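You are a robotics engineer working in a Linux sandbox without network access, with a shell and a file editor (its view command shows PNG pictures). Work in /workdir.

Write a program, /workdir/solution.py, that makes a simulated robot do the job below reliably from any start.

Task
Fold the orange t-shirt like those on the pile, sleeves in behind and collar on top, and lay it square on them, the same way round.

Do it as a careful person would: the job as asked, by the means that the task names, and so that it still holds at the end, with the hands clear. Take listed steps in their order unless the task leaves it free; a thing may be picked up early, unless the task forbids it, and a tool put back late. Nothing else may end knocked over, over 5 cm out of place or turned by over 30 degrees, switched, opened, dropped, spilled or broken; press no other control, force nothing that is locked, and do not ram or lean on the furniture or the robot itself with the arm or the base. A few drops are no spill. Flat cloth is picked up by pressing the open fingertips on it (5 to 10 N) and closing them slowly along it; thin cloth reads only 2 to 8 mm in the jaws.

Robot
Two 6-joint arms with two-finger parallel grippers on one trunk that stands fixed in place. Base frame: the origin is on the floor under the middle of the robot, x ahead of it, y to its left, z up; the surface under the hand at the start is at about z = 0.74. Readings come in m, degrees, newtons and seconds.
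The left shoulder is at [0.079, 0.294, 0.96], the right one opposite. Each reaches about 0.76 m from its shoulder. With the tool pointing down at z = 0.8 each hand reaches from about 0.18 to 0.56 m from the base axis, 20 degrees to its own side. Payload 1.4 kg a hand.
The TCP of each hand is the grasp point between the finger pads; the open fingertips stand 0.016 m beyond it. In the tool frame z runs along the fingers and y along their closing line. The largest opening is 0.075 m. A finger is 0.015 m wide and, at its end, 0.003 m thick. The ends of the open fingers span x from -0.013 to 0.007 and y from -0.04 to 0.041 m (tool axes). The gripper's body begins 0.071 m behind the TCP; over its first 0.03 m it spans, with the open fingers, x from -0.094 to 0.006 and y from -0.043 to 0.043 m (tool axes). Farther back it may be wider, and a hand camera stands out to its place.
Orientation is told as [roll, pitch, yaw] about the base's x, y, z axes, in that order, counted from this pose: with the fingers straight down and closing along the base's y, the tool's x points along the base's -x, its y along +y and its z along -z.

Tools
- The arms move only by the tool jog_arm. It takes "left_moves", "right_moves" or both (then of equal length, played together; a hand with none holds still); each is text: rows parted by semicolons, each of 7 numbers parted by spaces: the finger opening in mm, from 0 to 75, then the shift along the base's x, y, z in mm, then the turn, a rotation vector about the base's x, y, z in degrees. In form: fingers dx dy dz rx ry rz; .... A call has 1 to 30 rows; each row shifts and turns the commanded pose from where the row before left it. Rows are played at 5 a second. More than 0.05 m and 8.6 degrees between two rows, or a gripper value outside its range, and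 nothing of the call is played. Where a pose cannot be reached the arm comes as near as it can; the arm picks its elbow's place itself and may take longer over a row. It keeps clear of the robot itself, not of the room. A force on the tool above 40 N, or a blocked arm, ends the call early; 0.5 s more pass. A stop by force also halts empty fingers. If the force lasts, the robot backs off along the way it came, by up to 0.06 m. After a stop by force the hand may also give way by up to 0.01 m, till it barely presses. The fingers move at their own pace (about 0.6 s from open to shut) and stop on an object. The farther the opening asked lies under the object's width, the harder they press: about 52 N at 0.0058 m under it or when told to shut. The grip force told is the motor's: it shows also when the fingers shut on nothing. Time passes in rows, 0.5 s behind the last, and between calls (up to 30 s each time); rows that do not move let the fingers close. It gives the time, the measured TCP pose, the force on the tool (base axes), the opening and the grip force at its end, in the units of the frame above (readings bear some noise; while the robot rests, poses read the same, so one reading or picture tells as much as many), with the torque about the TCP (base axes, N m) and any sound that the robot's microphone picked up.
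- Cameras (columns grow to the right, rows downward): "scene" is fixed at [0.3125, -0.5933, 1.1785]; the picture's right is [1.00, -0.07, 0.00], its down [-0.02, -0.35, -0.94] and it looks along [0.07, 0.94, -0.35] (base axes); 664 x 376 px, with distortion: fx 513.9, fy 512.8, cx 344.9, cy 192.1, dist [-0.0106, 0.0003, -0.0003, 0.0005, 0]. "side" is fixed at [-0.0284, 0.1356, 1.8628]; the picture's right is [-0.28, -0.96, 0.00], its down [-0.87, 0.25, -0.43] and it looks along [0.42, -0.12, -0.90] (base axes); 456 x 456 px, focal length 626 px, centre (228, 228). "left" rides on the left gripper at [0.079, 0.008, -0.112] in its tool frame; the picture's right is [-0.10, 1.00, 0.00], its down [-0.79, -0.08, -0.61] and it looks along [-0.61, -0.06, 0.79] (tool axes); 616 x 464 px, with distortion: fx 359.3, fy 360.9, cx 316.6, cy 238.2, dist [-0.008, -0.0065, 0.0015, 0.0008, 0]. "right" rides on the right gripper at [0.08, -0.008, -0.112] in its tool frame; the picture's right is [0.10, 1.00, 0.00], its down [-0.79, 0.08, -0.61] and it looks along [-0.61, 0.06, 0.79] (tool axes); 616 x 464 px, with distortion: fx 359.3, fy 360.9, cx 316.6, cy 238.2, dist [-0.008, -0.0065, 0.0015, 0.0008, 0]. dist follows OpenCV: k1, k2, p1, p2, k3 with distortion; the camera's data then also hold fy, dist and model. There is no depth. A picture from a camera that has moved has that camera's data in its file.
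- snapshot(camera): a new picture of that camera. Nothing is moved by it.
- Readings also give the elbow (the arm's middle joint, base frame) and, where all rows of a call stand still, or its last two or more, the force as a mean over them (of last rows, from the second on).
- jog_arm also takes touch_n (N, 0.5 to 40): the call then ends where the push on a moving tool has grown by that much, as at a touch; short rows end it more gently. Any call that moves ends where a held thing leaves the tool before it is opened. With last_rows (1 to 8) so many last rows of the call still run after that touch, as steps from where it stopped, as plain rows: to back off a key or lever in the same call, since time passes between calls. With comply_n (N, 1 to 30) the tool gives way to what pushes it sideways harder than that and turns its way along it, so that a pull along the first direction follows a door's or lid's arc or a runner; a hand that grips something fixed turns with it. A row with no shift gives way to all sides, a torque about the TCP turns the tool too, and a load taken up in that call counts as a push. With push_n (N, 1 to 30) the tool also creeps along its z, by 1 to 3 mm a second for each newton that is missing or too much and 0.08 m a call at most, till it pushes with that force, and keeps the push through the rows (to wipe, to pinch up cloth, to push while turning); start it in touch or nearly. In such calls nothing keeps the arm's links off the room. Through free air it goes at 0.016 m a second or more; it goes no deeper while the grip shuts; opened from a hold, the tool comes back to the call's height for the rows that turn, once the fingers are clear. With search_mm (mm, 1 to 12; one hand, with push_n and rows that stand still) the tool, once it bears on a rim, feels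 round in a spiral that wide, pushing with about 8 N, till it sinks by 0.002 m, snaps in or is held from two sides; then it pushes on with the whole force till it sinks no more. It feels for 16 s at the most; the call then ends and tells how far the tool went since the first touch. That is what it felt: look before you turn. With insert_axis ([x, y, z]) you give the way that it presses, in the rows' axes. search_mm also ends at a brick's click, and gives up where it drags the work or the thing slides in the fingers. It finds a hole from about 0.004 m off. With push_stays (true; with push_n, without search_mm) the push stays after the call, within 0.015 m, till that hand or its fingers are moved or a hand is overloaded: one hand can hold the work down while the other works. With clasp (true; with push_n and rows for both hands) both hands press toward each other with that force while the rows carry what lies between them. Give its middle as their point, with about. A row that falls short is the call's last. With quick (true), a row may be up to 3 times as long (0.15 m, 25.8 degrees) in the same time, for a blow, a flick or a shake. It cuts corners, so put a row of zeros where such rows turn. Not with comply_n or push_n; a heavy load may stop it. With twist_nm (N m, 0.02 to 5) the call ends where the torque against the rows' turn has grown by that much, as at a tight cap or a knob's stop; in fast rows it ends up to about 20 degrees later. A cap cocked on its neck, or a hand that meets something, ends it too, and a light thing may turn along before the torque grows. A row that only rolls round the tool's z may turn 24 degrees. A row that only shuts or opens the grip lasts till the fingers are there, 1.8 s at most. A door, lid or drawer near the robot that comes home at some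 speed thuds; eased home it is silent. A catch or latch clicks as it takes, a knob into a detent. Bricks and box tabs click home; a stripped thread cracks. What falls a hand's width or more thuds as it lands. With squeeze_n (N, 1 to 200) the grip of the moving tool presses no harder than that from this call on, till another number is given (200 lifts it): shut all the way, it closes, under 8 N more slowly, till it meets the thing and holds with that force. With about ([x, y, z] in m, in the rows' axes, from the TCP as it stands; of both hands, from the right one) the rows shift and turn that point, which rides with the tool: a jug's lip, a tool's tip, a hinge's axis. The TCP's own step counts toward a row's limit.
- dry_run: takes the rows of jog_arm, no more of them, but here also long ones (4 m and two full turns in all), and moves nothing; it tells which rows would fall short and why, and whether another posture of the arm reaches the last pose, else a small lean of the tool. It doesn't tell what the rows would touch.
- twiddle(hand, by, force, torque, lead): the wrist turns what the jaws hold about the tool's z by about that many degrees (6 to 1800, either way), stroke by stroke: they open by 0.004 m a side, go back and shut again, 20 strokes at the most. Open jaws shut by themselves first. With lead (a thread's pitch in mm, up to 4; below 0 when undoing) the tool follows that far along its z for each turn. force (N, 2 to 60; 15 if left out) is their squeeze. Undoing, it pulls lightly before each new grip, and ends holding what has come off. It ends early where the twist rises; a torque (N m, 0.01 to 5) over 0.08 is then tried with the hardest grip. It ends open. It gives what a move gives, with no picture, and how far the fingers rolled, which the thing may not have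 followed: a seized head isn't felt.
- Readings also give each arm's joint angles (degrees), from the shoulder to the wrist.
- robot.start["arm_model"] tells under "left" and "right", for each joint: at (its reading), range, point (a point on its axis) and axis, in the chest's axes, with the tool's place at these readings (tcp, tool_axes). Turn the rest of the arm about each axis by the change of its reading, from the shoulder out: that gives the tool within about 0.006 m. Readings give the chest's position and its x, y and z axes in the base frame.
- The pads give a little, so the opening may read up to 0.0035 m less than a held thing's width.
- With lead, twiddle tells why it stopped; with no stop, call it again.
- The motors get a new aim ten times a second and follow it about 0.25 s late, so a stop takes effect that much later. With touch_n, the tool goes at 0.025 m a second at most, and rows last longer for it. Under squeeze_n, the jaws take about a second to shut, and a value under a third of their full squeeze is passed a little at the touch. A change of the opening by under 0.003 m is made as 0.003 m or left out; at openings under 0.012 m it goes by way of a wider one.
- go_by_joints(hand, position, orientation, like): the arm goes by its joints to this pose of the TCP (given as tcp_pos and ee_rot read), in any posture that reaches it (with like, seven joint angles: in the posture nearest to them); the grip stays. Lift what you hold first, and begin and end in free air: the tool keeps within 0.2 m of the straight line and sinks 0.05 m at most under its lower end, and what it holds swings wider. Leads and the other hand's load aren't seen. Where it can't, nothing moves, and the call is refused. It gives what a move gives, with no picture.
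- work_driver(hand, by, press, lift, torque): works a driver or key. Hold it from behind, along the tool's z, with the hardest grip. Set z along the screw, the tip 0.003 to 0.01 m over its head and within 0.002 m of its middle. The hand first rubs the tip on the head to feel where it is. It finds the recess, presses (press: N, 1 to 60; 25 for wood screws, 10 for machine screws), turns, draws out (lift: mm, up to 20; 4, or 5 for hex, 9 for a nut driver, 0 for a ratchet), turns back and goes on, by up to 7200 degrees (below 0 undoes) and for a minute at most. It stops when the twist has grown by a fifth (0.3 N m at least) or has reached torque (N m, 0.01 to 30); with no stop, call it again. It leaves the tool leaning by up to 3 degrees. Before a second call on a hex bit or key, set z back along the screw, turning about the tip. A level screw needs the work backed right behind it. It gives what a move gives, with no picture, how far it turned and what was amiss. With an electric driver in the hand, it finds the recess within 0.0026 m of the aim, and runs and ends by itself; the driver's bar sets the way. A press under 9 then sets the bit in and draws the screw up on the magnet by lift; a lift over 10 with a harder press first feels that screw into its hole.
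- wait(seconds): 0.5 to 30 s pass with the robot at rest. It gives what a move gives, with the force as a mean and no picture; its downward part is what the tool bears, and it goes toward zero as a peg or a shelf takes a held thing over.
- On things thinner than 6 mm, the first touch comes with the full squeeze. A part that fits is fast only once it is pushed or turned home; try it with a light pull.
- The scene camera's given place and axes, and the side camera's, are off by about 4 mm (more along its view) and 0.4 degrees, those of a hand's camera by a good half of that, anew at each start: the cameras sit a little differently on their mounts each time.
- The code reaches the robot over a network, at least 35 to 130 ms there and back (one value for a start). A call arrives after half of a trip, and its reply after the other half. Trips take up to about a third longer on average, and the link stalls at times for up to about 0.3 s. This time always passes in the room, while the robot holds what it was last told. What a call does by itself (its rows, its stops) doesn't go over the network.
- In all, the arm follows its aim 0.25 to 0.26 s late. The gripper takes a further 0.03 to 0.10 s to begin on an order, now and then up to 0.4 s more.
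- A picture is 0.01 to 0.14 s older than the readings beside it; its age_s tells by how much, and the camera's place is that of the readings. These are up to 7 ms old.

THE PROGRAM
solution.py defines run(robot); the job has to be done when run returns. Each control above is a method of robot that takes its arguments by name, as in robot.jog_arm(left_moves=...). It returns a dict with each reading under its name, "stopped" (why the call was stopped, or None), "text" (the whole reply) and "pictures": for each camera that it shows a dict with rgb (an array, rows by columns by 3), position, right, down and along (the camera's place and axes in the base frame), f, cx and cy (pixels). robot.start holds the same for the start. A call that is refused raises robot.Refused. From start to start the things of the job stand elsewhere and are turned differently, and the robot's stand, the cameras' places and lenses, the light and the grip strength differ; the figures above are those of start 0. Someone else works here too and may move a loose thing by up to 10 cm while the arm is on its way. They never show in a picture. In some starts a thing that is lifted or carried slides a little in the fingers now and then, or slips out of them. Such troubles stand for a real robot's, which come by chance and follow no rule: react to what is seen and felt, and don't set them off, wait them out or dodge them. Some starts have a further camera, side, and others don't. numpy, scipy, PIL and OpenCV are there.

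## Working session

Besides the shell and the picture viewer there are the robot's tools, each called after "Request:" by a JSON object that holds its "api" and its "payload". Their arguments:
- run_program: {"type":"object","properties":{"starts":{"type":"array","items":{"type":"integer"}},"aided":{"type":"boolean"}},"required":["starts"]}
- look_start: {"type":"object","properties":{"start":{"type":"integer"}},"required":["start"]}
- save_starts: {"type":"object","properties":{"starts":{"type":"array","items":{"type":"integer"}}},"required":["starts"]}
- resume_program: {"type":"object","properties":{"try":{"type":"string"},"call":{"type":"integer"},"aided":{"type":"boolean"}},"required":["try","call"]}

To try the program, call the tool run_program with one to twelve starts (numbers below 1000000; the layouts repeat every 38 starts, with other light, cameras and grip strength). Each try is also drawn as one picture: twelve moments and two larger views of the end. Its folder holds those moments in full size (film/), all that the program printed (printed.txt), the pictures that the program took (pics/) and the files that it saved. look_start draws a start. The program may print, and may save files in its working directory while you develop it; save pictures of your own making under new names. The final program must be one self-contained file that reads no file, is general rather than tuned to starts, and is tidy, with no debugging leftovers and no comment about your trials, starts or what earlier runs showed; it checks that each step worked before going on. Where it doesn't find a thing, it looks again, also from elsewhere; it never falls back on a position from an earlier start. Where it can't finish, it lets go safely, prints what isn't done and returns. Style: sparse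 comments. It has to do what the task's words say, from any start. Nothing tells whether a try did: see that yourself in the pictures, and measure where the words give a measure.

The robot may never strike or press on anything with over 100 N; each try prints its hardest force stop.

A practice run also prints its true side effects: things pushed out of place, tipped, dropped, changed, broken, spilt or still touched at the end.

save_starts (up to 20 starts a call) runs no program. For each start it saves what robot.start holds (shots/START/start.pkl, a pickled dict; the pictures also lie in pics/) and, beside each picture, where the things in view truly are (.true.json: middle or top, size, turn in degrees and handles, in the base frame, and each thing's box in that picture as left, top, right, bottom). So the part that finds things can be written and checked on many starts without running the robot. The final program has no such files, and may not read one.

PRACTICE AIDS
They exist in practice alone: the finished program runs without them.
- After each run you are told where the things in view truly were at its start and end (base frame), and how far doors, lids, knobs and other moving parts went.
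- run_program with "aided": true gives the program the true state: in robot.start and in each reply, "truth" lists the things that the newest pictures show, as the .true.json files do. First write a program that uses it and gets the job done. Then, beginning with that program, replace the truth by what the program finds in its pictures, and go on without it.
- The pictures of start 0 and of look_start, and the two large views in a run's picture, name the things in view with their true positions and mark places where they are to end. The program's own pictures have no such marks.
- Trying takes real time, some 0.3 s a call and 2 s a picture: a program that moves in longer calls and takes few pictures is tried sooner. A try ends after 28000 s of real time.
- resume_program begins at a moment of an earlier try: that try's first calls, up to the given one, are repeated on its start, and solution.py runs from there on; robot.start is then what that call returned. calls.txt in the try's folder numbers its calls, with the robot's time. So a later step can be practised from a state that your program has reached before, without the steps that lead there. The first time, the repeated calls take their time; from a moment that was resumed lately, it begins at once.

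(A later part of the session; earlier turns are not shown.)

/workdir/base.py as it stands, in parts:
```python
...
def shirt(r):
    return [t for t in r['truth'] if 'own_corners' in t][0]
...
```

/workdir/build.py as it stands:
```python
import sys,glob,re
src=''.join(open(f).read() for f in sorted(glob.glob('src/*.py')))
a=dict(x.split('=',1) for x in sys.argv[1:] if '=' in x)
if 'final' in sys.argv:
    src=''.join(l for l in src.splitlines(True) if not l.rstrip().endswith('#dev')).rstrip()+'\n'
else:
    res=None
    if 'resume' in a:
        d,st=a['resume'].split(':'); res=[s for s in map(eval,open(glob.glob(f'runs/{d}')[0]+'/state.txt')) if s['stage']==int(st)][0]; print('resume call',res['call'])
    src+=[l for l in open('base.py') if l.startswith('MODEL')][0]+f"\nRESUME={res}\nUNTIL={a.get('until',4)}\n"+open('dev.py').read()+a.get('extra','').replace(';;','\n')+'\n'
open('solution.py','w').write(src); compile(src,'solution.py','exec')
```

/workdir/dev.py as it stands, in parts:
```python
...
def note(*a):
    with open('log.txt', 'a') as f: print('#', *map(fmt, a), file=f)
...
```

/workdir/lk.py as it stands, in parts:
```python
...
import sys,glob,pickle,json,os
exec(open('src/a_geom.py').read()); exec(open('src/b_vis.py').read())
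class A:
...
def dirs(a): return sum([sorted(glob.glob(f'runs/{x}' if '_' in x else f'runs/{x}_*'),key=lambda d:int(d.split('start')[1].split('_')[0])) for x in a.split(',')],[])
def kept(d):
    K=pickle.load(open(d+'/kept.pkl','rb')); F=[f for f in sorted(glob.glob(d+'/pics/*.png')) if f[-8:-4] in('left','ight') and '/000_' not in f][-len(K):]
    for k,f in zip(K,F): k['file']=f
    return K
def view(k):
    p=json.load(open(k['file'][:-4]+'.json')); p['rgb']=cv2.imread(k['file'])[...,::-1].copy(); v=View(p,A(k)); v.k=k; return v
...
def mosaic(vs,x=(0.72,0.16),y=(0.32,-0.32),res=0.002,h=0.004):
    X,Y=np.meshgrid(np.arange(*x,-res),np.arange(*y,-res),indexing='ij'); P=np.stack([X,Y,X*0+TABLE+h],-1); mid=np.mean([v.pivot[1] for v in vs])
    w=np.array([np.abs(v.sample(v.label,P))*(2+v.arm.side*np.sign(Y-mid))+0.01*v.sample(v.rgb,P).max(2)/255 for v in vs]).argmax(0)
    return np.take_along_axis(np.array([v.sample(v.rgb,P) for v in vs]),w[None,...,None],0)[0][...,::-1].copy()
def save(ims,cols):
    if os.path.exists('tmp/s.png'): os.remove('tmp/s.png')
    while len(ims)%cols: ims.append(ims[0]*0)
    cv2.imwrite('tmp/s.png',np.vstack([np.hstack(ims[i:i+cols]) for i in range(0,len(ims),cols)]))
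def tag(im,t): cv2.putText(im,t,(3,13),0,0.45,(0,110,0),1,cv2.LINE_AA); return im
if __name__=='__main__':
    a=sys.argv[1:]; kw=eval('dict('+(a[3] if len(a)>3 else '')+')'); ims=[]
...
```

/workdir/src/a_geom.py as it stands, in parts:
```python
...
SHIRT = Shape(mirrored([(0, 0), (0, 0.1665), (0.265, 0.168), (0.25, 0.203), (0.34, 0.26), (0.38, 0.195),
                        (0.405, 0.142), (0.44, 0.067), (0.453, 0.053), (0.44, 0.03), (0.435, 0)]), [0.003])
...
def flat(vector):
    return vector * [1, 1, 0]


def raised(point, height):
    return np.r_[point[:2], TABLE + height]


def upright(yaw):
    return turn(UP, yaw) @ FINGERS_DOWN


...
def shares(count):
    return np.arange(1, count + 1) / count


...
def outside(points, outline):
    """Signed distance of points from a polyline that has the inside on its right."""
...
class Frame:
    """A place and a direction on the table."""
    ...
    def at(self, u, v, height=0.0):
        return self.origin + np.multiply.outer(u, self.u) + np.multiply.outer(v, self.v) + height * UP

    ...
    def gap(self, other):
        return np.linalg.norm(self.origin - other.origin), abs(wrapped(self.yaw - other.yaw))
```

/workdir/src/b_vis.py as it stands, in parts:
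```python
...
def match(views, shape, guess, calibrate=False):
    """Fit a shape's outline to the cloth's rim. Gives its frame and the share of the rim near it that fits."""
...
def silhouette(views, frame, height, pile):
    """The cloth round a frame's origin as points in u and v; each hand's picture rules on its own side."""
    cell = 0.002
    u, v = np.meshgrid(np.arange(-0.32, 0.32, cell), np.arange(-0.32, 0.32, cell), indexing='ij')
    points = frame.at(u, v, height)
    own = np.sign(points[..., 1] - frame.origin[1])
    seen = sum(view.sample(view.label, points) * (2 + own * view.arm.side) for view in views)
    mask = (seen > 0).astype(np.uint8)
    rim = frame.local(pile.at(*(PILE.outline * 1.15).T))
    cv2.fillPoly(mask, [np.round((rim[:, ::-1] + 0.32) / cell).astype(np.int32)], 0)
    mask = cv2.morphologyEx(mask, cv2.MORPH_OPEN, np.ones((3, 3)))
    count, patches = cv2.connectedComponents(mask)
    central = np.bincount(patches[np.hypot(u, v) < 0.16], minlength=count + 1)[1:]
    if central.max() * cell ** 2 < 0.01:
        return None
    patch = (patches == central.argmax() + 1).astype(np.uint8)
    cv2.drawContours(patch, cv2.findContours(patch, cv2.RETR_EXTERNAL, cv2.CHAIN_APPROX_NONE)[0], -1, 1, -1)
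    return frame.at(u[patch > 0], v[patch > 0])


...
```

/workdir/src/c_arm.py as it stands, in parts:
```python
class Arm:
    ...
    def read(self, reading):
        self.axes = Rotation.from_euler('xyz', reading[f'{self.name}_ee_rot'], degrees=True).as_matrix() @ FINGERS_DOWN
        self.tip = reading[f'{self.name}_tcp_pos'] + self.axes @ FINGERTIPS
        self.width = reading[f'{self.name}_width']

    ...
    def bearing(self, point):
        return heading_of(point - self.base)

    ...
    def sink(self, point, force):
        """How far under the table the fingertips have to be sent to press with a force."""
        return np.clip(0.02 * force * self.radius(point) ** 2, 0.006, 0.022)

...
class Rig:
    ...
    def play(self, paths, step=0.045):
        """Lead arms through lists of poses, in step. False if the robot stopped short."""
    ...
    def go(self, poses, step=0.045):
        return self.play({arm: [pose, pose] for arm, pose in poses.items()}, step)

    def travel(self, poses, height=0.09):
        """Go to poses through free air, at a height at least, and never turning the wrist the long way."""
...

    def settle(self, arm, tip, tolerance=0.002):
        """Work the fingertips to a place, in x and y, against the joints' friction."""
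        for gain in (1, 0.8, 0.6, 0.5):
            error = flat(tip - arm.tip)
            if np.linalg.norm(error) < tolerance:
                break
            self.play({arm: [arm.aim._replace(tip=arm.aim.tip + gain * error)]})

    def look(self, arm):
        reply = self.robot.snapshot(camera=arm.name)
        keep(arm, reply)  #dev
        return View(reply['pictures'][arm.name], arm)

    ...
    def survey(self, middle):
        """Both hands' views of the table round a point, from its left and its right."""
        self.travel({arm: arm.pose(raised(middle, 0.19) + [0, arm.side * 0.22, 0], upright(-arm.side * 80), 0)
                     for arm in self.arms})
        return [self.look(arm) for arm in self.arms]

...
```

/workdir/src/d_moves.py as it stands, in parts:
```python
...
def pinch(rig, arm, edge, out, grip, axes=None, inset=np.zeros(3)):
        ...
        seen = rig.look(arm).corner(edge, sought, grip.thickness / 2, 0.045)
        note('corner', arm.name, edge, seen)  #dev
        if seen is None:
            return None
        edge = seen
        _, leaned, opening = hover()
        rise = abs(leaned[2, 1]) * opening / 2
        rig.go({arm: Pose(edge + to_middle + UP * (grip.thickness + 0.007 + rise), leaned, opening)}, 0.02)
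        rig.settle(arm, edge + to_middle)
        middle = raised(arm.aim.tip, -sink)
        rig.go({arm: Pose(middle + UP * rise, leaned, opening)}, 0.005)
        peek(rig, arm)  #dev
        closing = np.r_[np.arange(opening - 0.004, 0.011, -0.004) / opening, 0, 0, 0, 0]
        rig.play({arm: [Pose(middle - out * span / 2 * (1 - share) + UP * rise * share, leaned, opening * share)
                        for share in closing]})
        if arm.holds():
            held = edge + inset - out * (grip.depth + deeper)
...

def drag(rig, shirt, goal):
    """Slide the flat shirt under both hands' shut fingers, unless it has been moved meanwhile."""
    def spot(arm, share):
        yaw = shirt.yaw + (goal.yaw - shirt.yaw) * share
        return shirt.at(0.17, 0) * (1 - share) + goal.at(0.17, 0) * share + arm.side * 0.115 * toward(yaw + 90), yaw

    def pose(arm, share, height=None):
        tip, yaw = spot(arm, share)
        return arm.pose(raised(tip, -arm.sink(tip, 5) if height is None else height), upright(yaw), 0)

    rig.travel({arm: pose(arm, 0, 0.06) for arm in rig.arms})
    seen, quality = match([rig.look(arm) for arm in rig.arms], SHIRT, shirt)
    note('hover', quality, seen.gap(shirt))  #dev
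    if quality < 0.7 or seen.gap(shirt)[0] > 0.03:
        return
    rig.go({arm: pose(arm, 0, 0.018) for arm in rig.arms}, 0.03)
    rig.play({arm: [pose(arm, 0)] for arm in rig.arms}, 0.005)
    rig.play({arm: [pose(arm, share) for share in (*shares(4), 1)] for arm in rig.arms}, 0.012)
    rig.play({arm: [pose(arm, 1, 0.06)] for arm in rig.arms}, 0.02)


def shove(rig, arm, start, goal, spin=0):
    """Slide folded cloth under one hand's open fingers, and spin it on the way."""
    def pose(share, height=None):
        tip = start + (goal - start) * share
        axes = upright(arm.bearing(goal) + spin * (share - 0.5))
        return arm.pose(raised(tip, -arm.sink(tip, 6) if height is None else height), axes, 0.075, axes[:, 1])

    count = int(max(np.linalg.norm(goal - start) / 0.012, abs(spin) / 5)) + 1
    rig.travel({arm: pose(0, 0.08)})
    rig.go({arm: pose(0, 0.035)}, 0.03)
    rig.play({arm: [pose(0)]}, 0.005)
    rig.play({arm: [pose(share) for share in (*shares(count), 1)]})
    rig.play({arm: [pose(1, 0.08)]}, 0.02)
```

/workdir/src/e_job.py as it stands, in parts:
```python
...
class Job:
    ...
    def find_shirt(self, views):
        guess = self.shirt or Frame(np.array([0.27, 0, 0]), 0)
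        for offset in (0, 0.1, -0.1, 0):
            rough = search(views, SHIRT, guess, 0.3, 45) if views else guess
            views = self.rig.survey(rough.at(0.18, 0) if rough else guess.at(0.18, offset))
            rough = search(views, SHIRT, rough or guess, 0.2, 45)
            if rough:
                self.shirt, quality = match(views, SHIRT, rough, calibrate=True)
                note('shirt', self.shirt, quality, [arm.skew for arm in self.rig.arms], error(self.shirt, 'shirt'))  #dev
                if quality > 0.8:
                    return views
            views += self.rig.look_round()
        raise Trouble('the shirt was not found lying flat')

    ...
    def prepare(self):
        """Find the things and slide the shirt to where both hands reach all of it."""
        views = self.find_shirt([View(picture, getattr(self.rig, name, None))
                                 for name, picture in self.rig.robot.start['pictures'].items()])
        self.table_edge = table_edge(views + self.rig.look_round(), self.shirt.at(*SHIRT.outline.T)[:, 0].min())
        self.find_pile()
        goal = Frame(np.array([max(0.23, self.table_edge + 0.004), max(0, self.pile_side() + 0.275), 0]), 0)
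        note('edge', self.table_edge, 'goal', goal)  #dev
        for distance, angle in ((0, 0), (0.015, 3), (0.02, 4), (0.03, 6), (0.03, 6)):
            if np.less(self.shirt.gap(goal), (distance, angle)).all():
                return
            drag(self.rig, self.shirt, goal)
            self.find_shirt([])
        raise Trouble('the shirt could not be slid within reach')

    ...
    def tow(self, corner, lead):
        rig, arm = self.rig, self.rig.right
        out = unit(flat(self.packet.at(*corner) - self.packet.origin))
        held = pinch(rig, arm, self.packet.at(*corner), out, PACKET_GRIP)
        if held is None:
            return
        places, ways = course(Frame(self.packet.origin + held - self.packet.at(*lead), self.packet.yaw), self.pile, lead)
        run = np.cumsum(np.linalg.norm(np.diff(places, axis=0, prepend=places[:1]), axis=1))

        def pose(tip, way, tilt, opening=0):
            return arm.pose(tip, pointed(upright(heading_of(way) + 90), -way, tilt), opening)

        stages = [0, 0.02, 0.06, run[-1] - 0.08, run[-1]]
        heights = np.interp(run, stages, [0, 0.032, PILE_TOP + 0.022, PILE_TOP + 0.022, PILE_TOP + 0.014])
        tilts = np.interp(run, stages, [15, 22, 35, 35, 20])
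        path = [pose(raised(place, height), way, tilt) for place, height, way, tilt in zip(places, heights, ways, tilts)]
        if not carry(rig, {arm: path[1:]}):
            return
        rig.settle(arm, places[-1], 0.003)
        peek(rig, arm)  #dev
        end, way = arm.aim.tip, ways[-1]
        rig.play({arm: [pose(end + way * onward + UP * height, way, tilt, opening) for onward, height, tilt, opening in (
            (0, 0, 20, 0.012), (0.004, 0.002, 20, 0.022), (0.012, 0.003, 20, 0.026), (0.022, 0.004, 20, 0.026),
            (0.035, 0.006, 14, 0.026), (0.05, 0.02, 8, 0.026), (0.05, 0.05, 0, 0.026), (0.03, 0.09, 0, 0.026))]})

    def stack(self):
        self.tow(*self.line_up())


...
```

View /workdir/tmp/s.png

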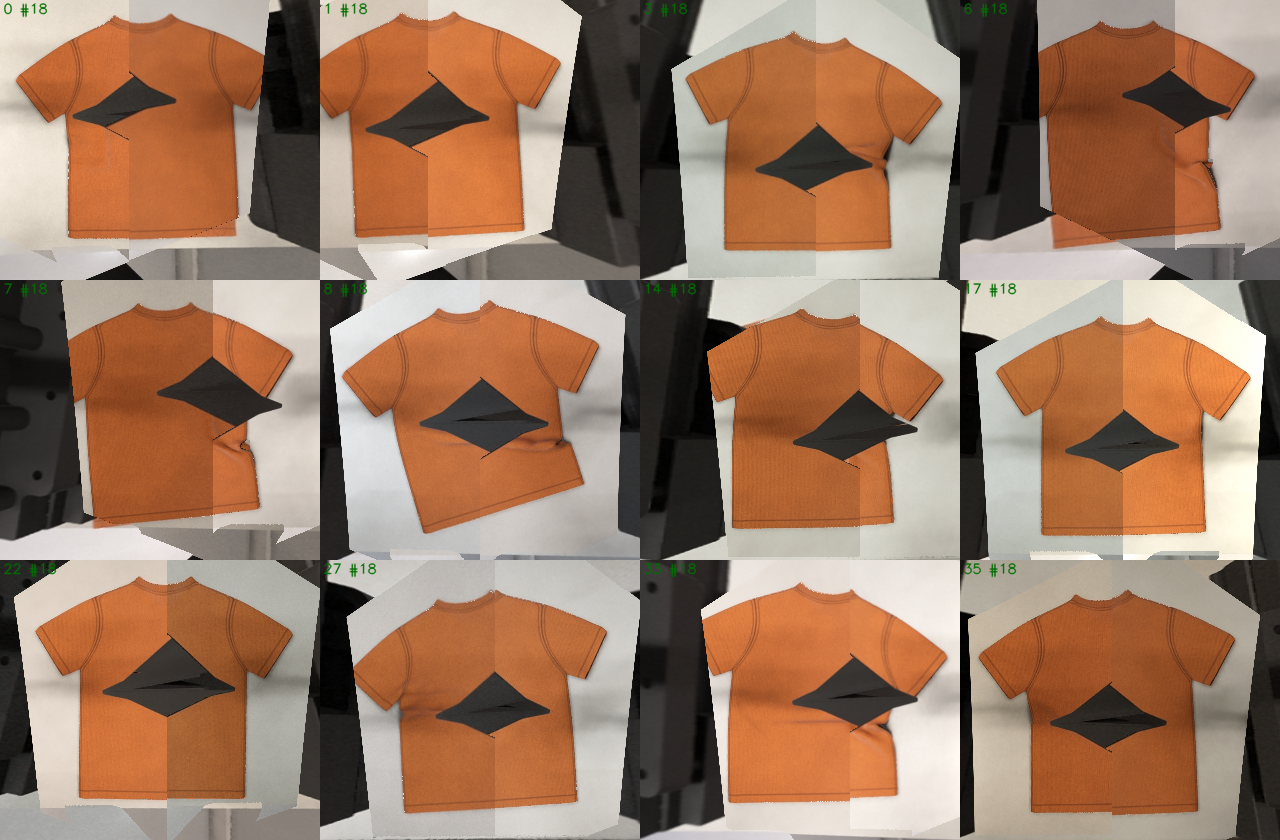

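```bash
cd /workdir; cat > fem.py <<'E'
exec(open('src/a_geom.py').read())
import scipy.sparse as sp, scipy.sparse.linalg as sl, itertools
from scipy.ndimage import gaussian_filter
h=0.0125; us=np.arange(0,0.47,h); vs=np.arange(-21,22)*h
CU,CV=np.meshgrid(us[:-1]+h/2,vs[:-1]+h/2,indexing='ij'); M=outside(np.c_[CU.ravel(),CV.ravel()],SHIRT.outline).reshape(CU.shape)<0
I,J=np.nonzero(M); nid=lambda i,j:i*len(vs)+j; E=np.c_[nid(I,J),nid(I+1,J),nid(I+1,J+1),nid(I,J+1)]; used,E=np.unique(E,return_inverse=True); E=E.reshape(-1,4)
P=np.c_[us[used//len(vs)],vs[used%len(vs)]]; D=np.array([[1,.2,0],[.2,1,0],[0,0,.4]])
def Bm(a,b):
    dx=np.array([-(1-b),1-b,1+b,-(1+b)])/2/h; dy=np.array([-(1-a),-(1+a),1+a,1-a])/2/h; B=np.zeros((3,8)); B[0,::2]=dx;B[1,1::2]=dy;B[2,::2]=dy;B[2,1::2]=dx; return B
Ke=sum(Bm(a,b).T@D@Bm(a,b) for a in(-.577,.577) for b in(-.577,.577))*h*h/4; dof=np.stack([2*E,2*E+1],-1).reshape(-1,8)
K=sp.coo_matrix((np.tile(Ke.ravel(),len(E)),(np.repeat(dof,8,1).ravel(),np.tile(dof,8).ravel()))).tocsc(); area=np.bincount(E.ravel())*h*h/4
def stress(pins,motions):
    k=np.zeros(len(P)); [k.__setitem__(np.linalg.norm(P-p,axis=1).argmin(),1e3) for p in pins]; lu=sl.splu(K+sp.diags(np.repeat(k,2)).tocsc()); out=[]
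    for du,dv,w in motions:
        V=np.array([du,dv])+np.radians(w)*np.c_[-P[:,1],P[:,0]-0.22]; f=-V/(np.linalg.norm(V,axis=1)[:,None]+1e-6)*area[:,None]
        s=lu.solve(f.ravel())[dof]@(D@Bm(0,0)).T; c=-(s[:,0]+s[:,1])/2+np.hypot((s[:,0]-s[:,1])/2,s[:,2]); G=np.zeros(M.shape); G[M]=np.maximum(c,0)
        out.append((gaussian_filter(G,1.8)/np.maximum(gaussian_filter(M*1.,1.8),.3))[M].max())
    return np.round(out,2)
mo=dict(near=(-1,0,0),far=(1,0,0),left=(0,1,0),nl=(-1,1,0),fl=(1,1,0),cw=(0,0,-9),ccw=(0,0,9),s6=(-.08,.1,-16),s33=(-.03,.1,11),s8=(-.03,-.02,-21),s1=(-.05,-.05,-10))
print(' '*42,*[f'{k:>4}' for k in mo])
def show(n,pins): print(f'{n:42}',*[f'{x:4.2f}' for x in stress(pins,mo.values())])
def hand(u,v,a): d=0.0375*np.array([np.cos(np.radians(a)),np.sin(np.radians(a))]); return [np.array([u,v])+d,np.array([u,v])-d]
if __name__=='__main__':
    show('old',[(.17,.115),(.17,-.115)])
    for u in(.2,.25,.3): show(f'open along u {u}',hand(u,.115,0)+hand(u,-.115,0))
    for a,b,v in((.1,.34,0),(.12,.32,.06),(.12,.32,.1),(.15,.29,.1)):
        for ang in(0,90): show(f'R near {a},{-v} L far {b},{v} ang {ang}',hand(a,-v,ang)+hand(b,v,ang)); 
    for ang in(0,90): show(f'L near .12,.06 R far .32,-.06 ang {ang}',hand(.12,.06,ang)+hand(.32,-.06,ang))
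    for ang in(0,90): show(f'both left ang {ang}',hand(.1,.08,ang)+hand(.33,.08,ang))
E
python3 fem.py
```

```text
                                           near  far left   nl   fl   cw  ccw   s6  s33   s8   s1
old                                        0.47 0.58 0.83 0.56 0.89 0.87 0.87 0.60 0.77 0.75 0.56
open along u 0.2                           0.30 0.39 0.48 0.37 0.53 0.55 0.55 0.40 0.46 0.43 0.33
open along u 0.25                          0.35 0.32 0.46 0.51 0.36 0.49 0.49 0.56 0.45 0.52 0.41
open along u 0.3                           0.40 0.25 0.59 0.65 0.31 0.60 0.60 0.72 0.59 0.60 0.53
R near 0.1,0 L far 0.34,0 ang 0            0.33 0.35 0.28 0.33 0.33 0.44 0.44 0.29 0.35 0.44 0.37
R near 0.1,0 L far 0.34,0 ang 90           0.30 0.31 0.34 0.35 0.32 0.39 0.39 0.29 0.40 0.44 0.40
R near 0.12,-0.06 L far 0.32,0.06 ang 0    0.37 0.39 0.32 0.31 0.32 0.45 0.39 0.35 0.28 0.42 0.35
R near 0.12,-0.06 L far 0.32,0.06 ang 90   0.31 0.32 0.38 0.31 0.33 0.37 0.41 0.38 0.31 0.38 0.37
R near 0.12,-0.1 L far 0.32,0.1 ang 0      0.42 0.47 0.36 0.32 0.40 0.39 0.32 0.37 0.31 0.37 0.36
R near 0.12,-0.1 L far 0.32,0.1 ang 90     0.35 0.42 0.44 0.37 0.46 0.37 0.37 0.43 0.39 0.33 0.39
R near 0.15,-0.1 L far 0.29,0.1 ang 0      0.38 0.44 0.37 0.33 0.41 0.46 0.39 0.40 0.32 0.40 0.34
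R near 0.15,-0.1 L far 0.29,0.1 ang 90     0.31 0.42 0.45 0.36 0.51 0.45 0.49 0.41 0.39 0.40 0.38
L near .12,.06 R far .32,-.06 ang 0        0.37 0.39 0.32 0.32 0.33 0.39 0.45 0.32 0.36 0.42 0.37
L near .12,.06 R far .32,-.06 ang 90       0.31 0.32 0.38 0.34 0.31 0.41 0.37 0.31 0.40 0.47 0.37
both left ang 0                            0.46 0.45 0.24 0.28 0.31 0.57 0.55 0.31 0.25 0.67 0.62
both left ang 90                           0.48 0.50 0.28 0.30 0.34 0.52 0.54 0.33 0.27 0.66 0.64
```

```bash
cd /workdir; cat > tmp/t.py <<'E'
import sys; sys.path.insert(0,'.')
from fem import *
for a,b,v in((.1,.33,0),(.12,.31,.04),(.12,.31,.08),(.14,.30,.08),(.1,.31,.06)): show(f'single R near {a},{-v} L far {b},{v}',[(a,-v),(b,v)])
show('both .3',[(.29,.11),(.29,-.11)])
R=[]
for a in np.arange(.075,.2,.025):
  for b in np.arange(.275,.36,.025):
    for v in np.arange(0,.126,.025):
      for w in np.arange(0,.126,.025): R.append((stress([(a,-v),(b,w)],mo.values()),a,b,v,w))
for i,k in enumerate(mo):
    r=min(R,key=lambda r:r[0][i]); print(k,r[0][i],np.round(r[1:],3),end='; ')
r=min(R,key=lambda r:r[0].max()); print('\nminimax',r[0],np.round(r[1:],3))
E
python3 tmp/t.py
```

```text
                                           near  far left   nl   fl   cw  ccw   s6  s33   s8   s1
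single R near 0.1,0 L far 0.33,0           0.54 0.56 0.58 0.57 0.52 0.73 0.73 0.52 0.68 0.79 0.67
single R near 0.12,-0.04 L far 0.31,0.04   0.53 0.54 0.53 0.53 0.53 0.83 0.79 0.61 0.64 0.79 0.62
single R near 0.12,-0.08 L far 0.31,0.08   0.56 0.57 0.56 0.52 0.57 0.72 0.66 0.63 0.58 0.64 0.59
single R near 0.14,-0.08 L far 0.3,0.08    0.55 0.56 0.56 0.51 0.57 0.78 0.73 0.64 0.57 0.69 0.58
single R near 0.1,-0.06 L far 0.31,0.06    0.56 0.58 0.55 0.56 0.55 0.71 0.65 0.56 0.64 0.66 0.62
both .3                                    0.56 0.49 0.75 0.85 0.55 0.81 0.81 0.94 0.75 0.82 0.68
near 0.48 [0.1   0.275 0.025 0.05 ]; far 0.49 [0.175 0.35  0.075 0.025]; left 0.43 [0.125 0.275 0.    0.125]; nl 0.44 [0.075 0.275 0.    0.1  ]; fl 0.49 [0.15  0.325 0.    0.05 ]; cw 0.51 [0.075 0.35  0.125 0.125]; ccw 0.46 [0.075 0.35  0.1   0.125]; s6 0.45 [0.075 0.275 0.    0.05 ]; s33 0.43 [0.15  0.275 0.    0.125]; s8 0.48 [0.075 0.35  0.125 0.   ]; s1 0.48 [0.175 0.275 0.075 0.   ]; 
minimax [0.61 0.61 0.59 0.56 0.6  0.58 0.55 0.62 0.56 0.57 0.62] [0.1   0.35  0.075 0.075]
```

```bash
cd /workdir; python3 - <<'E'
s=open('src/b_vis.py').read()
s=s.replace("""    mask = (seen > 0).astype(np.uint8)
""","""    to_cloth, to_ground = (cv2.distanceTransform(other.astype(np.uint8), cv2.DIST_L2, 3) for other in (seen <= 0, seen >= 0))
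    mask = (to_cloth < np.minimum(to_ground, 0.03 / cell)).astype(np.uint8)
""")
open('src/b_vis.py','w').write(s)
s=open('src/c_arm.py').read()
s=s.replace("""        self.travel({arm: arm.pose(raised(middle, 0.19) + [0, arm.side * 0.22, 0], upright(-arm.side * 80), 0)
                     for arm in self.arms})""","""        self.travel({arm: arm.pose(raised(middle, 0.19) + arm.side * np.array([0.05, 0.22, 0]), upright(-arm.side * 82), 0)
                     for arm in self.arms})""")
a=s.index("    def settle"); b=s.index("    def look(")
s=s[:a]+'''    def settle(self, tips, tolerance=0.002):
        """Work the fingertips to their places, in x and y, against the joints' friction."""
        for gain in (1, 0.8, 0.6, 0.5):
            errors = {arm: flat(tip - arm.tip) for arm, tip in tips.items()}
            poses = {arm: [arm.aim._replace(tip=arm.aim.tip + gain * error)] for arm, error in errors.items()
                     if np.linalg.norm(error) > tolerance}
            if not poses or not self.play(poses, 0.012):
                break

'''+s[b:]
open('src/c_arm.py','w').write(s)
s=open('src/d_moves.py').read()
s=s.replace("rig.settle(arm, edge + to_middle)","rig.settle({arm: edge + to_middle})")
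a=s.index("def drag("); b=s.index("def shove(")
s=s[:a]+'''def drag(rig, shirt, goal):
    """Slide the flat shirt under both hands' open fingers, unless it has been moved meanwhile.

    The hands press far apart along the shirt, so that little cloth is pushed ahead of them.
    """
    far_side = np.sign(shirt.at(0.32, 0)[1] + goal.origin[1])
    spots = {arm: (0.31 if arm.side == far_side else 0.11, arm.side * 0.08) for arm in rig.arms}

    def pose(arm, share, height=None):
        spin = (goal.yaw - shirt.yaw) * share
        frame = Frame(shirt.at(0.2, 0) * (1 - share) + goal.at(0.2, 0) * share, shirt.yaw + spin)
        tip = frame.at(*(np.subtract(spots[arm], [0.2, 0]) * (1 + 0.03 * share)))
        axes = upright(np.clip(arm.bearing(shirt.at(*spots[arm])), -25, 25) + spin)
        return arm.pose(raised(tip, -arm.sink(tip, 7) if height is None else height), axes, 0.07, axes[:, 1])

    rig.travel({arm: pose(arm, 0, 0.06) for arm in rig.arms})
    seen, quality = match([rig.look(arm) for arm in rig.arms], SHIRT, shirt)
    note('hover', quality, seen.gap(shirt))  #dev
    if quality < 0.6 or seen.gap(shirt)[0] > 0.03:
        return
    rig.go({arm: pose(arm, 0, 0.018) for arm in rig.arms}, 0.03)
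    rig.play({arm: [pose(arm, 0)] for arm in rig.arms}, 0.005)
    ends = {arm: arm.tip + pose(arm, 1).tip - arm.aim.tip for arm in rig.arms}
    rig.play({arm: [pose(arm, share) for share in (*shares(4), 1)] for arm in rig.arms}, 0.012)
    rig.settle(ends, 0.006)
    rig.play({arm: [pose(arm, 1, 0.06)] for arm in rig.arms}, 0.02)


'''+s[b:]
open('src/d_moves.py','w').write(s)
s=open('src/e_job.py').read()
s=s.replace("rig.settle(arm, places[-1], 0.003)","rig.settle({arm: places[-1]}, 0.003)")
s=s.replace("""((0, 0), (0.015, 3), (0.02, 4), (0.03, 6), (0.03, 6))""","""((0.012, 3), (0.02, 4), (0.025, 5), (0.03, 6), (0.03, 6))""")
s=s.replace("""            drag(self.rig, self.shirt, goal)
""","""            drag(self.rig, self.shirt, goal)
            self.shirt = goal
""")
s=s.replace("if quality > 0.8:\n                    return views","if quality > 0.7:\n                    return views")
open('src/e_job.py','w').write(s)
E
python3 build.py; (python3 mock2.py 0 6 7 8 16 27 33 2>&1) > tmp/m.txt;  grep -v 'camera.*0\.76\|camera.*0\.75' tmp/m.txt | cut -c1-120 | head -20
```

```text
0 sim 200 calls 124 pics 44 cpu 5 ['plan 0.715 <0.370 -0.077 -68.1> [0.113 -0.083]']
6 sim 218 calls 132 pics 45 cpu 5 ['plan 0.691 <0.382 -0.234 -40.0> [0.111 -0.083]']
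  7 130 ['travel', 'inspect', 'run'] slack right 5 -0.5 [ 0.47  -0.629  0.925] [ 55.  38.  69.  -3. -39.]
7 sim 214 calls 132 pics 45 cpu 5 ['plan 1.016 <0.557 -0.213 47.0> [-0.111 -0.091]']
8 sim 213 calls 132 pics 45 cpu 5 ['plan 0.261 <0.351 -0.119 -36.0> [0.112 -0.081]']
16 sim 213 calls 131 pics 45 cpu 5 ['plan 0.822 <0.530 -0.118 58.0> [-0.110 -0.090]']
27 sim 227 calls 139 pics 46 cpu 5 ['plan 0.066 <0.552 -0.230 4.0> [-0.111 -0.091]']
33 sim 215 calls 132 pics 45 cpu 5 ['plan 0.412 <0.557 -0.263 46.9> [-0.111 -0.091]']
```

Request:
{"api": "run_program", "payload": {"starts": [0,3,6,8,14,27,33,35], "aided": true}}

```text
start 0: the program ran to its end; ended at 234 s after 153 calls; force stops 0; side effects: none; picture: runs/032_start0/film.png
truly, at the start (base frame, m): orange t-shirt middle [0.538, 0.072, 0.742], its own corners (two of the hem, then the upper outer ends) [[0.327, -0.12, 0.742], [0.289, 0.211, 0.742], [0.624, 0.335, 0.743], [0.68, -0.166, 0.743]], the middle of its top edge [0.74, 0.094, 0.742], 100% lying open; folded orange t-shirt middle [0.42, -0.393, 0.771], turned -118.0 degrees; folded orange t-shirt middle [0.428, -0.39, 0.75], turned -120.0 degrees
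truly, at the end (base frame, m): orange t-shirt middle [0.41, -0.327, 0.777], its own corners (two of the hem, then the upper outer ends) [[0.435, -0.23, 0.749], [0.39, -0.269, 0.757], [0.476, -0.396, 0.783], [0.404, -0.247, 0.75]], the middle of its top edge [0.503, -0.453, 0.783], 38% lying open; folded orange t-shirt middle [0.42, -0.393, 0.771], turned -118.0 degrees; folded orange t-shirt middle [0.428, -0.39, 0.75], turned -120.0 degrees

start 3: the program ran to its end; ended at 282 s after 181 calls; force stops 0; side effects: none; picture: runs/032_start3/film.png
truly, at the start (base frame, m): orange t-shirt middle [0.431, -0.034, 0.742], its own corners (two of the hem, then the upper outer ends) [[0.189, -0.185, 0.742], [0.211, 0.147, 0.742], [0.563, 0.21, 0.743], [0.528, -0.294, 0.743]], the middle of its top edge [0.633, -0.048, 0.742], 100% lying open; folded orange t-shirt middle [0.403, -0.506, 0.771], turned -88.0 degrees; folded orange t-shirt middle [0.413, -0.502, 0.75], turned -91.0 degrees
truly, at the end (base frame, m): orange t-shirt middle [0.519, -0.237, 0.752], its own corners (two of the hem, then the upper outer ends) [[0.593, -0.148, 0.749], [0.613, -0.196, 0.749], [0.523, -0.213, 0.745], [0.514, -0.268, 0.751]], the middle of its top edge [0.601, -0.181, 0.746], 30% lying open; folded orange t-shirt middle [0.403, -0.506, 0.771], turned -88.0 degrees; folded orange t-shirt middle [0.413, -0.502, 0.75], turned -91.0 degrees

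start 6: the program ran to its end; ended at 226 s after 159 calls; force stops 0; side effects: none; picture: runs/032_start6/film.png
truly, at the start (base frame, m): orange t-shirt middle [0.546, -0.097, 0.742], its own corners (two of the hem, then the upper outer ends) [[0.371, -0.323, 0.742], [0.277, -0.003, 0.742], [0.584, 0.177, 0.743], [0.728, -0.307, 0.743]], the middle of its top edge [0.74, -0.04, 0.742], 100% lying open; folded orange t-shirt middle [0.511, -0.57, 0.771], turned -114.0 degrees; folded orange t-shirt middle [0.52, -0.565, 0.75], turned -116.0 degrees
truly, at the end (base frame, m): orange t-shirt middle [0.492, -0.017, 0.746], its own corners (two of the hem, then the upper outer ends) [[0.271, -0.05, 0.758], [0.275, -0.007, 0.754], [0.611, -0.07, 0.754], [0.603, 0.028, 0.751]], the middle of its top edge [0.689, -0.013, 0.742], 52% lying open; folded orange t-shirt middle [0.511, -0.57, 0.771], turned -114.0 degrees; folded orange t-shirt middle [0.52, -0.565, 0.75], turned -116.0 degrees
Stopped, because the shirt could not be folded in half. Not done: folding the shirt in half, laying it on the pile

start 8: the program ran to its end; ended at 131 s after 83 calls; force stops 0; side effects: none; picture: runs/032_start8/film.png
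truly, at the start (base frame, m): orange t-shirt middle [0.487, 0.027, 0.742], its own corners (two of the hem, then the upper outer ends) [[0.33, -0.211, 0.742], [0.211, 0.1, 0.742], [0.503, 0.303, 0.743], [0.684, -0.168, 0.743]], the middle of its top edge [0.676, 0.1, 0.742], 100% lying open; folded orange t-shirt middle [0.48, -0.455, 0.771], turned -118.0 degrees; folded orange t-shirt middle [0.489, -0.451, 0.75], turned -121.0 degrees
truly, at the end (base frame, m): orange t-shirt middle [0.462, 0.031, 0.744], its own corners (two of the hem, then the upper outer ends) [[0.253, -0.036, 0.764], [0.234, 0.166, 0.742], [0.57, 0.261, 0.743], [0.569, 0.041, 0.754]], the middle of its top edge [0.662, 0.01, 0.742], 81% lying open; folded orange t-shirt middle [0.48, -0.455, 0.771], turned -118.0 degrees; folded orange t-shirt middle [0.489, -0.451, 0.75], turned -121.0 degrees
Stopped, because the right side could not be folded in. Not done: folding the sleeves in, folding the shirt in half, laying it on the pile

start 14: the program ran to its end; ended at 214 s after 149 calls; force stops 0; side effects: none; picture: runs/032_start14/film.png
truly, at the start (base frame, m): orange t-shirt middle [0.456, -0.115, 0.742], its own corners (two of the hem, then the upper outer ends) [[0.226, -0.283, 0.742], [0.223, 0.05, 0.742], [0.569, 0.138, 0.743], [0.573, -0.366, 0.743]], the middle of its top edge [0.659, -0.114, 0.742], 100% lying open; folded orange t-shirt middle [0.435, -0.554, 0.771], turned -66.0 degrees; folded orange t-shirt middle [0.442, -0.547, 0.75], turned -69.0 degrees
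truly, at the end (base frame, m): orange t-shirt middle [0.484, -0.011, 0.746], its own corners (two of the hem, then the upper outer ends) [[0.271, -0.037, 0.758], [0.28, 0.022, 0.755], [0.59, -0.053, 0.756], [0.6, 0.027, 0.751]], the middle of its top edge [0.679, -0.033, 0.742], 56% lying open; folded orange t-shirt middle [0.435, -0.554, 0.771], turned -66.0 degrees; folded orange t-shirt middle [0.442, -0.547, 0.75], turned -69.0 degrees
Stopped, because the shirt could not be folded in half. Not done: folding the shirt in half, laying it on the pile

start 27: the program ran to its end; ended at 263 s after 163 calls; force stops 0; side effects: none; picture: runs/032_start27/film.png
truly, at the start (base frame, m): orange t-shirt middle [0.435, -0.018, 0.742], its own corners (two of the hem, then the upper outer ends) [[0.243, -0.228, 0.742], [0.174, 0.097, 0.742], [0.495, 0.253, 0.743], [0.599, -0.241, 0.743]], the middle of its top edge [0.633, 0.024, 0.742], 100% lying open; folded orange t-shirt middle [0.297, -0.485, 0.771], turned -86.0 degrees; folded orange t-shirt middle [0.309, -0.479, 0.75], turned -89.0 degrees
truly, at the end (base frame, m): orange t-shirt middle [0.281, -0.486, 0.793], its own corners (two of the hem, then the upper outer ends) [[0.372, -0.444, 0.796], [0.376, -0.477, 0.79], [0.292, -0.463, 0.786], [0.29, -0.502, 0.793]], the middle of its top edge [0.39, -0.481, 0.791], 28% lying open; folded orange t-shirt middle [0.296, -0.485, 0.771], turned -86.0 degrees; folded orange t-shirt middle [0.309, -0.479, 0.75], turned -89.0 degrees

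start 33: the program ran to its end; ended at 134 s after 85 calls; force stops 0; side effects: none; picture: runs/032_start33/film.png
truly, at the start (base frame, m): orange t-shirt middle [0.484, -0.109, 0.742], its own corners (two of the hem, then the upper outer ends) [[0.225, -0.228, 0.742], [0.288, 0.098, 0.742], [0.645, 0.117, 0.743], [0.549, -0.379, 0.743]], the middle of its top edge [0.683, -0.148, 0.742], 100% lying open; folded orange t-shirt middle [0.428, -0.599, 0.771], turned -75.0 degrees; folded orange t-shirt middle [0.437, -0.587, 0.75], turned -77.0 degrees
truly, at the end (base frame, m): orange t-shirt middle [0.459, 0.027, 0.745], its own corners (two of the hem, then the upper outer ends) [[0.251, -0.023, 0.757], [0.224, 0.152, 0.742], [0.568, 0.252, 0.742], [0.564, 0.044, 0.754]], the middle of its top edge [0.656, 0.0, 0.742], 78% lying open; folded orange t-shirt middle [0.428, -0.599, 0.771], turned -75.0 degrees; folded orange t-shirt middle [0.437, -0.587, 0.75], turned -77.0 degrees
Stopped, because the right side could not be folded in. Not done: folding the sleeves in, folding the shirt in half, laying it on the pile

start 35: the program ran to its end; ended at 231 s after 158 calls; force stops 0; side effects: none; picture: runs/032_start35/film.png
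truly, at the start (base frame, m): orange t-shirt middle [0.441, 0.021, 0.742], its own corners (two of the hem, then the upper outer ends) [[0.221, -0.16, 0.742], [0.199, 0.173, 0.742], [0.539, 0.281, 0.743], [0.572, -0.223, 0.743]], the middle of its top edge [0.643, 0.034, 0.742], 100% lying open; folded orange t-shirt middle [0.351, -0.38, 0.771], turned -62.0 degrees; folded orange t-shirt middle [0.357, -0.375, 0.75], turned -64.0 degrees
truly, at the end (base frame, m): orange t-shirt middle [0.463, 0.003, 0.747], its own corners (two of the hem, then the upper outer ends) [[0.238, -0.016, 0.75], [0.25, 0.04, 0.753], [0.57, -0.053, 0.761], [0.579, 0.042, 0.75]], the middle of its top edge [0.656, -0.007, 0.753], 53% lying open; folded orange t-shirt middle [0.351, -0.38, 0.771], turned -62.0 degrees; folded orange t-shirt middle [0.357, -0.375, 0.75], turned -64.0 degrees
Stopped, because the shirt could not be folded in half. Not done: folding the shirt in half, laying it on the pile
```

```bash
cd /workdir; for s in 6 8 35; do echo == $s; grep '^#' runs/032_start$s/log.txt | grep -v 'STAGE\|pile\|END\|hover' | cut -c3-130 | tail -n +3 | head -24; done; python3 lk.py 032_start6,032_start8,032_start33,032_start35 7 '[1:8]' 'res=0.0025,y=(0.3,-0.3)'
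```

```text
== 6
shirt <0.231 -0.006 0.7> 0.871 [[-0.122 -1.880 -3.033] [1.506 0.271 3.519]] err [-11.   -0.8   1.1]
corner right [0.233 -0.172 0.740] [0.248 -0.166 0.740]
profile right [0.094 0.105 0.138 0.243 0.154] 0.243 0.293
corner right [0.525 -0.245 0.740] [0.526 -0.257 0.740]
profile right [0.096 0.093 0.082 0.091 0.102] 0.102 0.397
left half <0.231 -0.022 -0.5> 0.822 [0.016 1.137]
corner left [0.233 0.145 0.740] [0.232 0.150 0.740]
profile left [0.099 0.103 0.112 0.235 0.165] 0.235 0.296
corner left [0.524 0.211 0.740] [0.531 0.212 0.740]
profile left [0.107 0.095 0.098 0.099 0.101] 0.107 0.029
strip <0.443 -0.014 0.0> [0.421 0.177]
corner right [0.633 -0.109 0.740] None
strip <0.442 -0.011 -0.5> [0.421 0.174]
corner right [0.633 -0.104 0.740] [0.648 -0.102 0.740]
corner left [0.645 0.074 0.740] None
strip <0.450 -0.014 0.0> [0.425 0.175]
corner right [0.644 -0.093 0.740] [0.666 -0.089 0.740]
corner left [0.652 0.072 0.740] None
strip <0.461 -0.014 0.5> [0.429 0.175]
corner right [0.660 -0.092 0.740] [0.684 -0.086 0.740]
MISS
corner right [0.684 -0.086 0.740] None
== 8
shirt <0.230 -0.001 -0.1> 0.945 [[-0.020 0.457 -2.638] [1.832 0.991 -0.053]] err [-6.5 -2.  -1.6]
corner right [0.230 -0.167 0.740] [0.230 -0.162 0.740]
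profile right [0.094 0.104 0.120 0.240 0.172] 0.240 0.304
corner right [0.537 -0.241 0.740] [0.537 -0.234 0.740]
profile right [0.098 0.104 0.106 0.100 0.104] 0.128 0.146
corner right [0.380 -0.129 0.740] None
profile right [0.098 0.116 0.104 0.102 0.104] 0.128 0.146
corner right [0.379 -0.129 0.740] None
profile right [0.098 0.116 0.104 0.100 0.104] 0.126 0.146
corner right [0.382 -0.127 0.740] None
profile right [0.098 0.106 0.106 0.100 0.104] 0.128 0.146
corner right [0.379 -0.129 0.740] None
== 35
shirt <0.221 0.020 -2.0> 0.898 [[0.229 -1.921 2.318] [1.566 0.069 4.357]] err [-7.7  0.3 -0.7]
corner right [0.215 -0.146 0.740] [0.219 -0.143 0.740]
profile right [0.095 0.101 0.118 0.233 0.158] 0.233 0.292
corner right [0.510 -0.223 0.740] [0.512 -0.222 0.740]
profile right [0.089 0.090 0.092 0.091 0.101] 0.101 0.388
left half <0.220 0.007 -2.1> 0.888 [0.013 0.123]
corner left [0.226 0.174 0.740] [0.229 0.169 0.740]
profile left [0.102 0.105 0.116 0.240 0.173] 0.240 0.301
corner left [0.527 0.236 0.740] [0.531 0.243 0.740]
profile left [0.102 0.100 0.098 0.092 0.091] 0.103 0.236
strip <0.435 0.003 -5.0> [0.426 0.188]
corner right [0.622 -0.111 0.740] [0.631 -0.099 0.740]
corner left [0.647 0.078 0.740] None
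strip <0.440 0.002 -4.5> [0.426 0.185]
corner right [0.621 -0.098 0.740] [0.631 -0.086 0.740]
corner left [0.652 0.072 0.740] None
strip <0.441 0.001 -4.5> [0.427 0.185]
corner right [0.626 -0.093 0.740] [0.636 -0.082 0.740]
corner left [0.654 0.074 0.740] None
strip <0.442 0.002 -4.0> [0.426 0.186]
corner right [0.625 -0.086 0.740] [0.632 -0.073 0.740]
corner left [0.655 0.075 0.740] None
```

View /workdir/tmp/s.png

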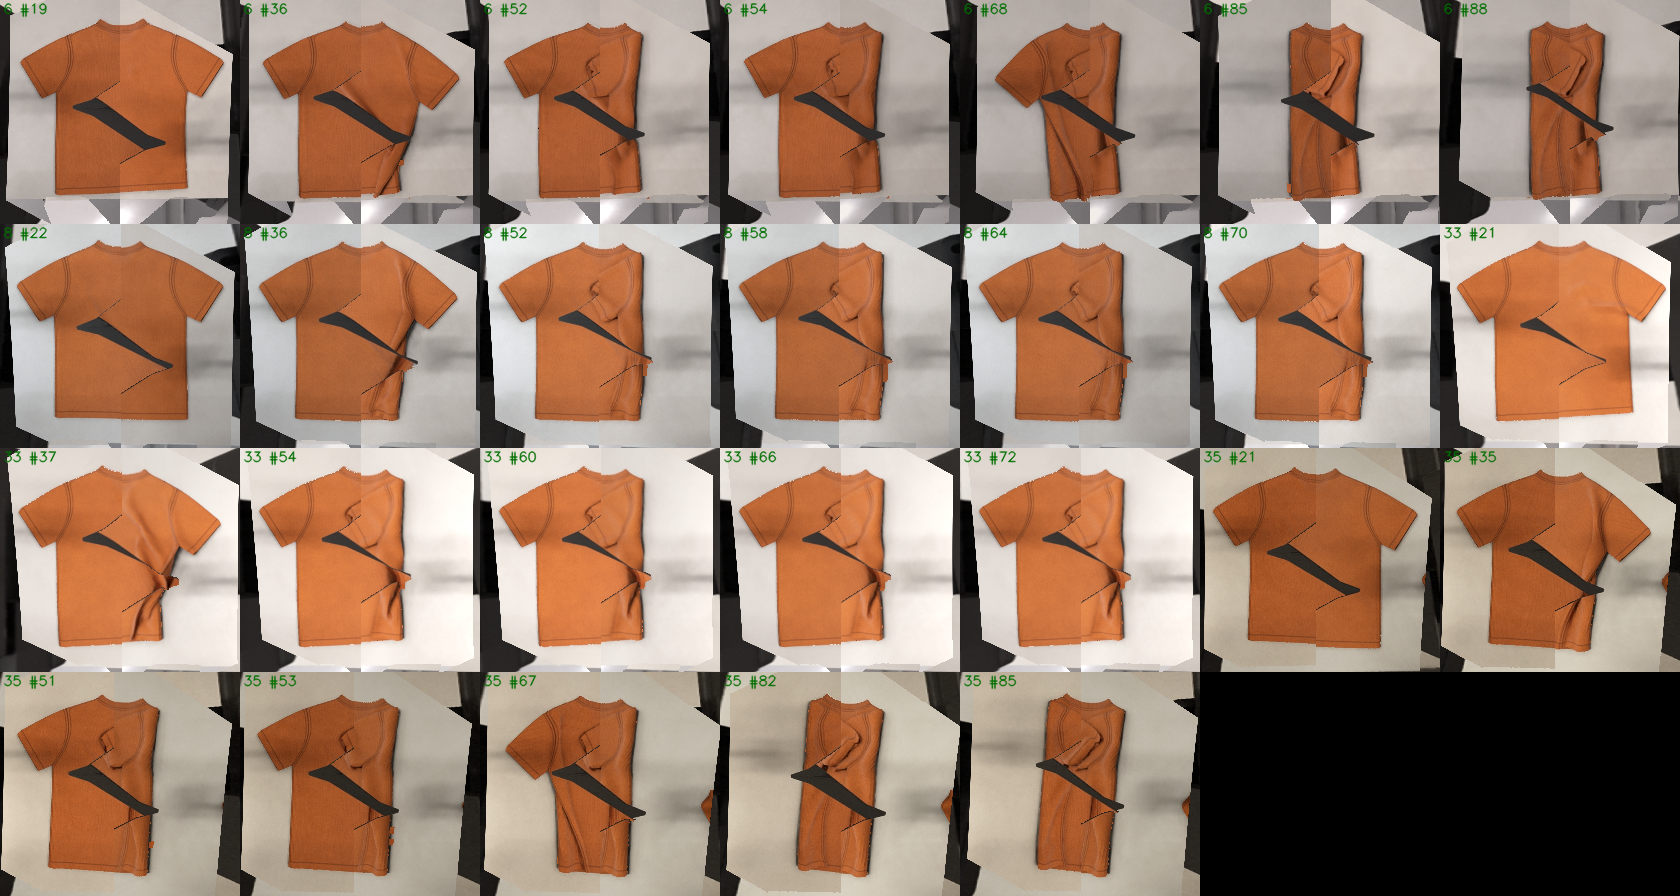

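```bash
cd /workdir; cat > tmp/t.py <<'E'
import sys; sys.path.insert(0,'.')
from lk import *
ims=[]
for d in dirs('032_start6,032_start35,032_start14'):
    K=[k for k in kept(d) if k['tip'][0]>0.6 and 0.775<k['tip'][2]<0.82]
    for k in K[1:3] if '6' in d[12:] else K[:2]:
        v=view(k); im=cv2.resize(v.rgb[...,::-1],(410,309)); t=k['tip']
        ims.append(np.hstack([tag(im,d[14:]+k['name']),mosaic([v],x=(t[0]+0.1,t[0]-0.1163),y=(t[1]+0.07,t[1]-0.07),res=0.0007)[:309,:199]]))
save(ims,2)
E
python3 tmp/t.py; for s in 0 3 27; do echo == $s; grep '^#' runs/032_start$s/log.txt | sed -n '/STAGE 2/,$p' | grep -v 'STAGE\|END\|hover' | cut -c3-110 | head -24; done
```

```text
== 0
strip <0.429 0.006 -1.0> [0.423 0.195]
corner right [0.615 -0.102 0.740] [0.618 -0.102 0.740]
corner left [0.634 0.096 0.740] [0.654 0.074 0.740]
strip <0.308 0.001 0.0> [0.216 0.225]
pile <0.419 -0.390 -26.5> 0.973 err [-2.5  1.8  1.5]
plan 0.470 <0.400 -0.031 -58.5> [0.111 -0.115]
packet <0.403 0.007 302.6> 0.571 [0.057 1.143] err [-4.  16.9  9.3]
corner right [0.366 -0.148 0.740] [0.389 -0.144 0.740]
MISS
corner right [0.389 -0.144 0.740] [0.354 -0.145 0.740]
== 3
strip <0.446 -0.023 -0.5> [0.420 0.185]
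corner right [0.637 -0.118 0.740] [0.650 -0.111 0.740]
corner left [0.645 0.074 0.740] None
strip <0.450 -0.025 0.0> [0.425 0.181]
corner right [0.641 -0.111 0.740] [0.654 -0.107 0.740]
corner left [0.653 0.069 0.740] None
strip <0.456 -0.026 0.0> [0.425 0.184]
corner right [0.646 -0.109 0.740] [0.663 -0.100 0.740]
corner left [0.657 0.069 0.740] [0.664 0.060 0.740]
strip <0.346 -0.023 0.0> [0.210 0.208]
pile <0.405 -0.512 3.0> 0.972 err [ 1.4 -6.1  1. ]
plan 0.447 <0.550 -0.227 35.0> [-0.099 -0.100]
packet <0.426 -0.021 54.7> 0.577 [0.039 19.726] err [31.2  3.3  0.3]
packet <0.406 -0.038 35.9> 0.638 [0.014 0.913] err [29.8  7.3  0.3]
packet <0.541 -0.242 35.0> 0.843 [0.017 0.897] err [ 15.6 -16.6   0.7]
corner right [0.518 -0.381 0.740] None
== 27
strip <0.440 -0.010 -1.5> [0.428 0.185]
corner right [0.637 -0.105 0.740] [0.640 -0.100 0.740]
corner left [0.651 0.073 0.740] [0.655 0.078 0.740]
strip <0.326 -0.006 -4.0> [0.213 0.204]
pile <0.302 -0.476 4.1> 0.964 err [5.5 8.5 0.1]
plan 0.099 <0.556 -0.222 4.1> [-0.106 -0.097]
packet <0.396 -0.016 58.0> 0.399 [0.034 31.959] err [14.4 -9.9  6.6]
packet <0.380 -0.013 60.7> 0.460 [0.016 2.767] err [6.8 4.5 9.4]
packet <0.413 -0.043 61.2> 0.672 [0.045 0.503] err [  3.7 -40.4   9.9]
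packet <0.406 0.001 11.1> 0.669 [0.051 6.990] err [15.4  5.3  4.7]
packet <0.523 -0.213 10.0> 0.378 [0.035 1.084] err [-10.7   6.3   3.7]
packet <0.553 -0.215 9.2> 0.576 [0.031 0.849] err [19.6  0.5  2.8]
corner right [0.465 -0.328 0.740] [0.456 -0.324 0.740]
```

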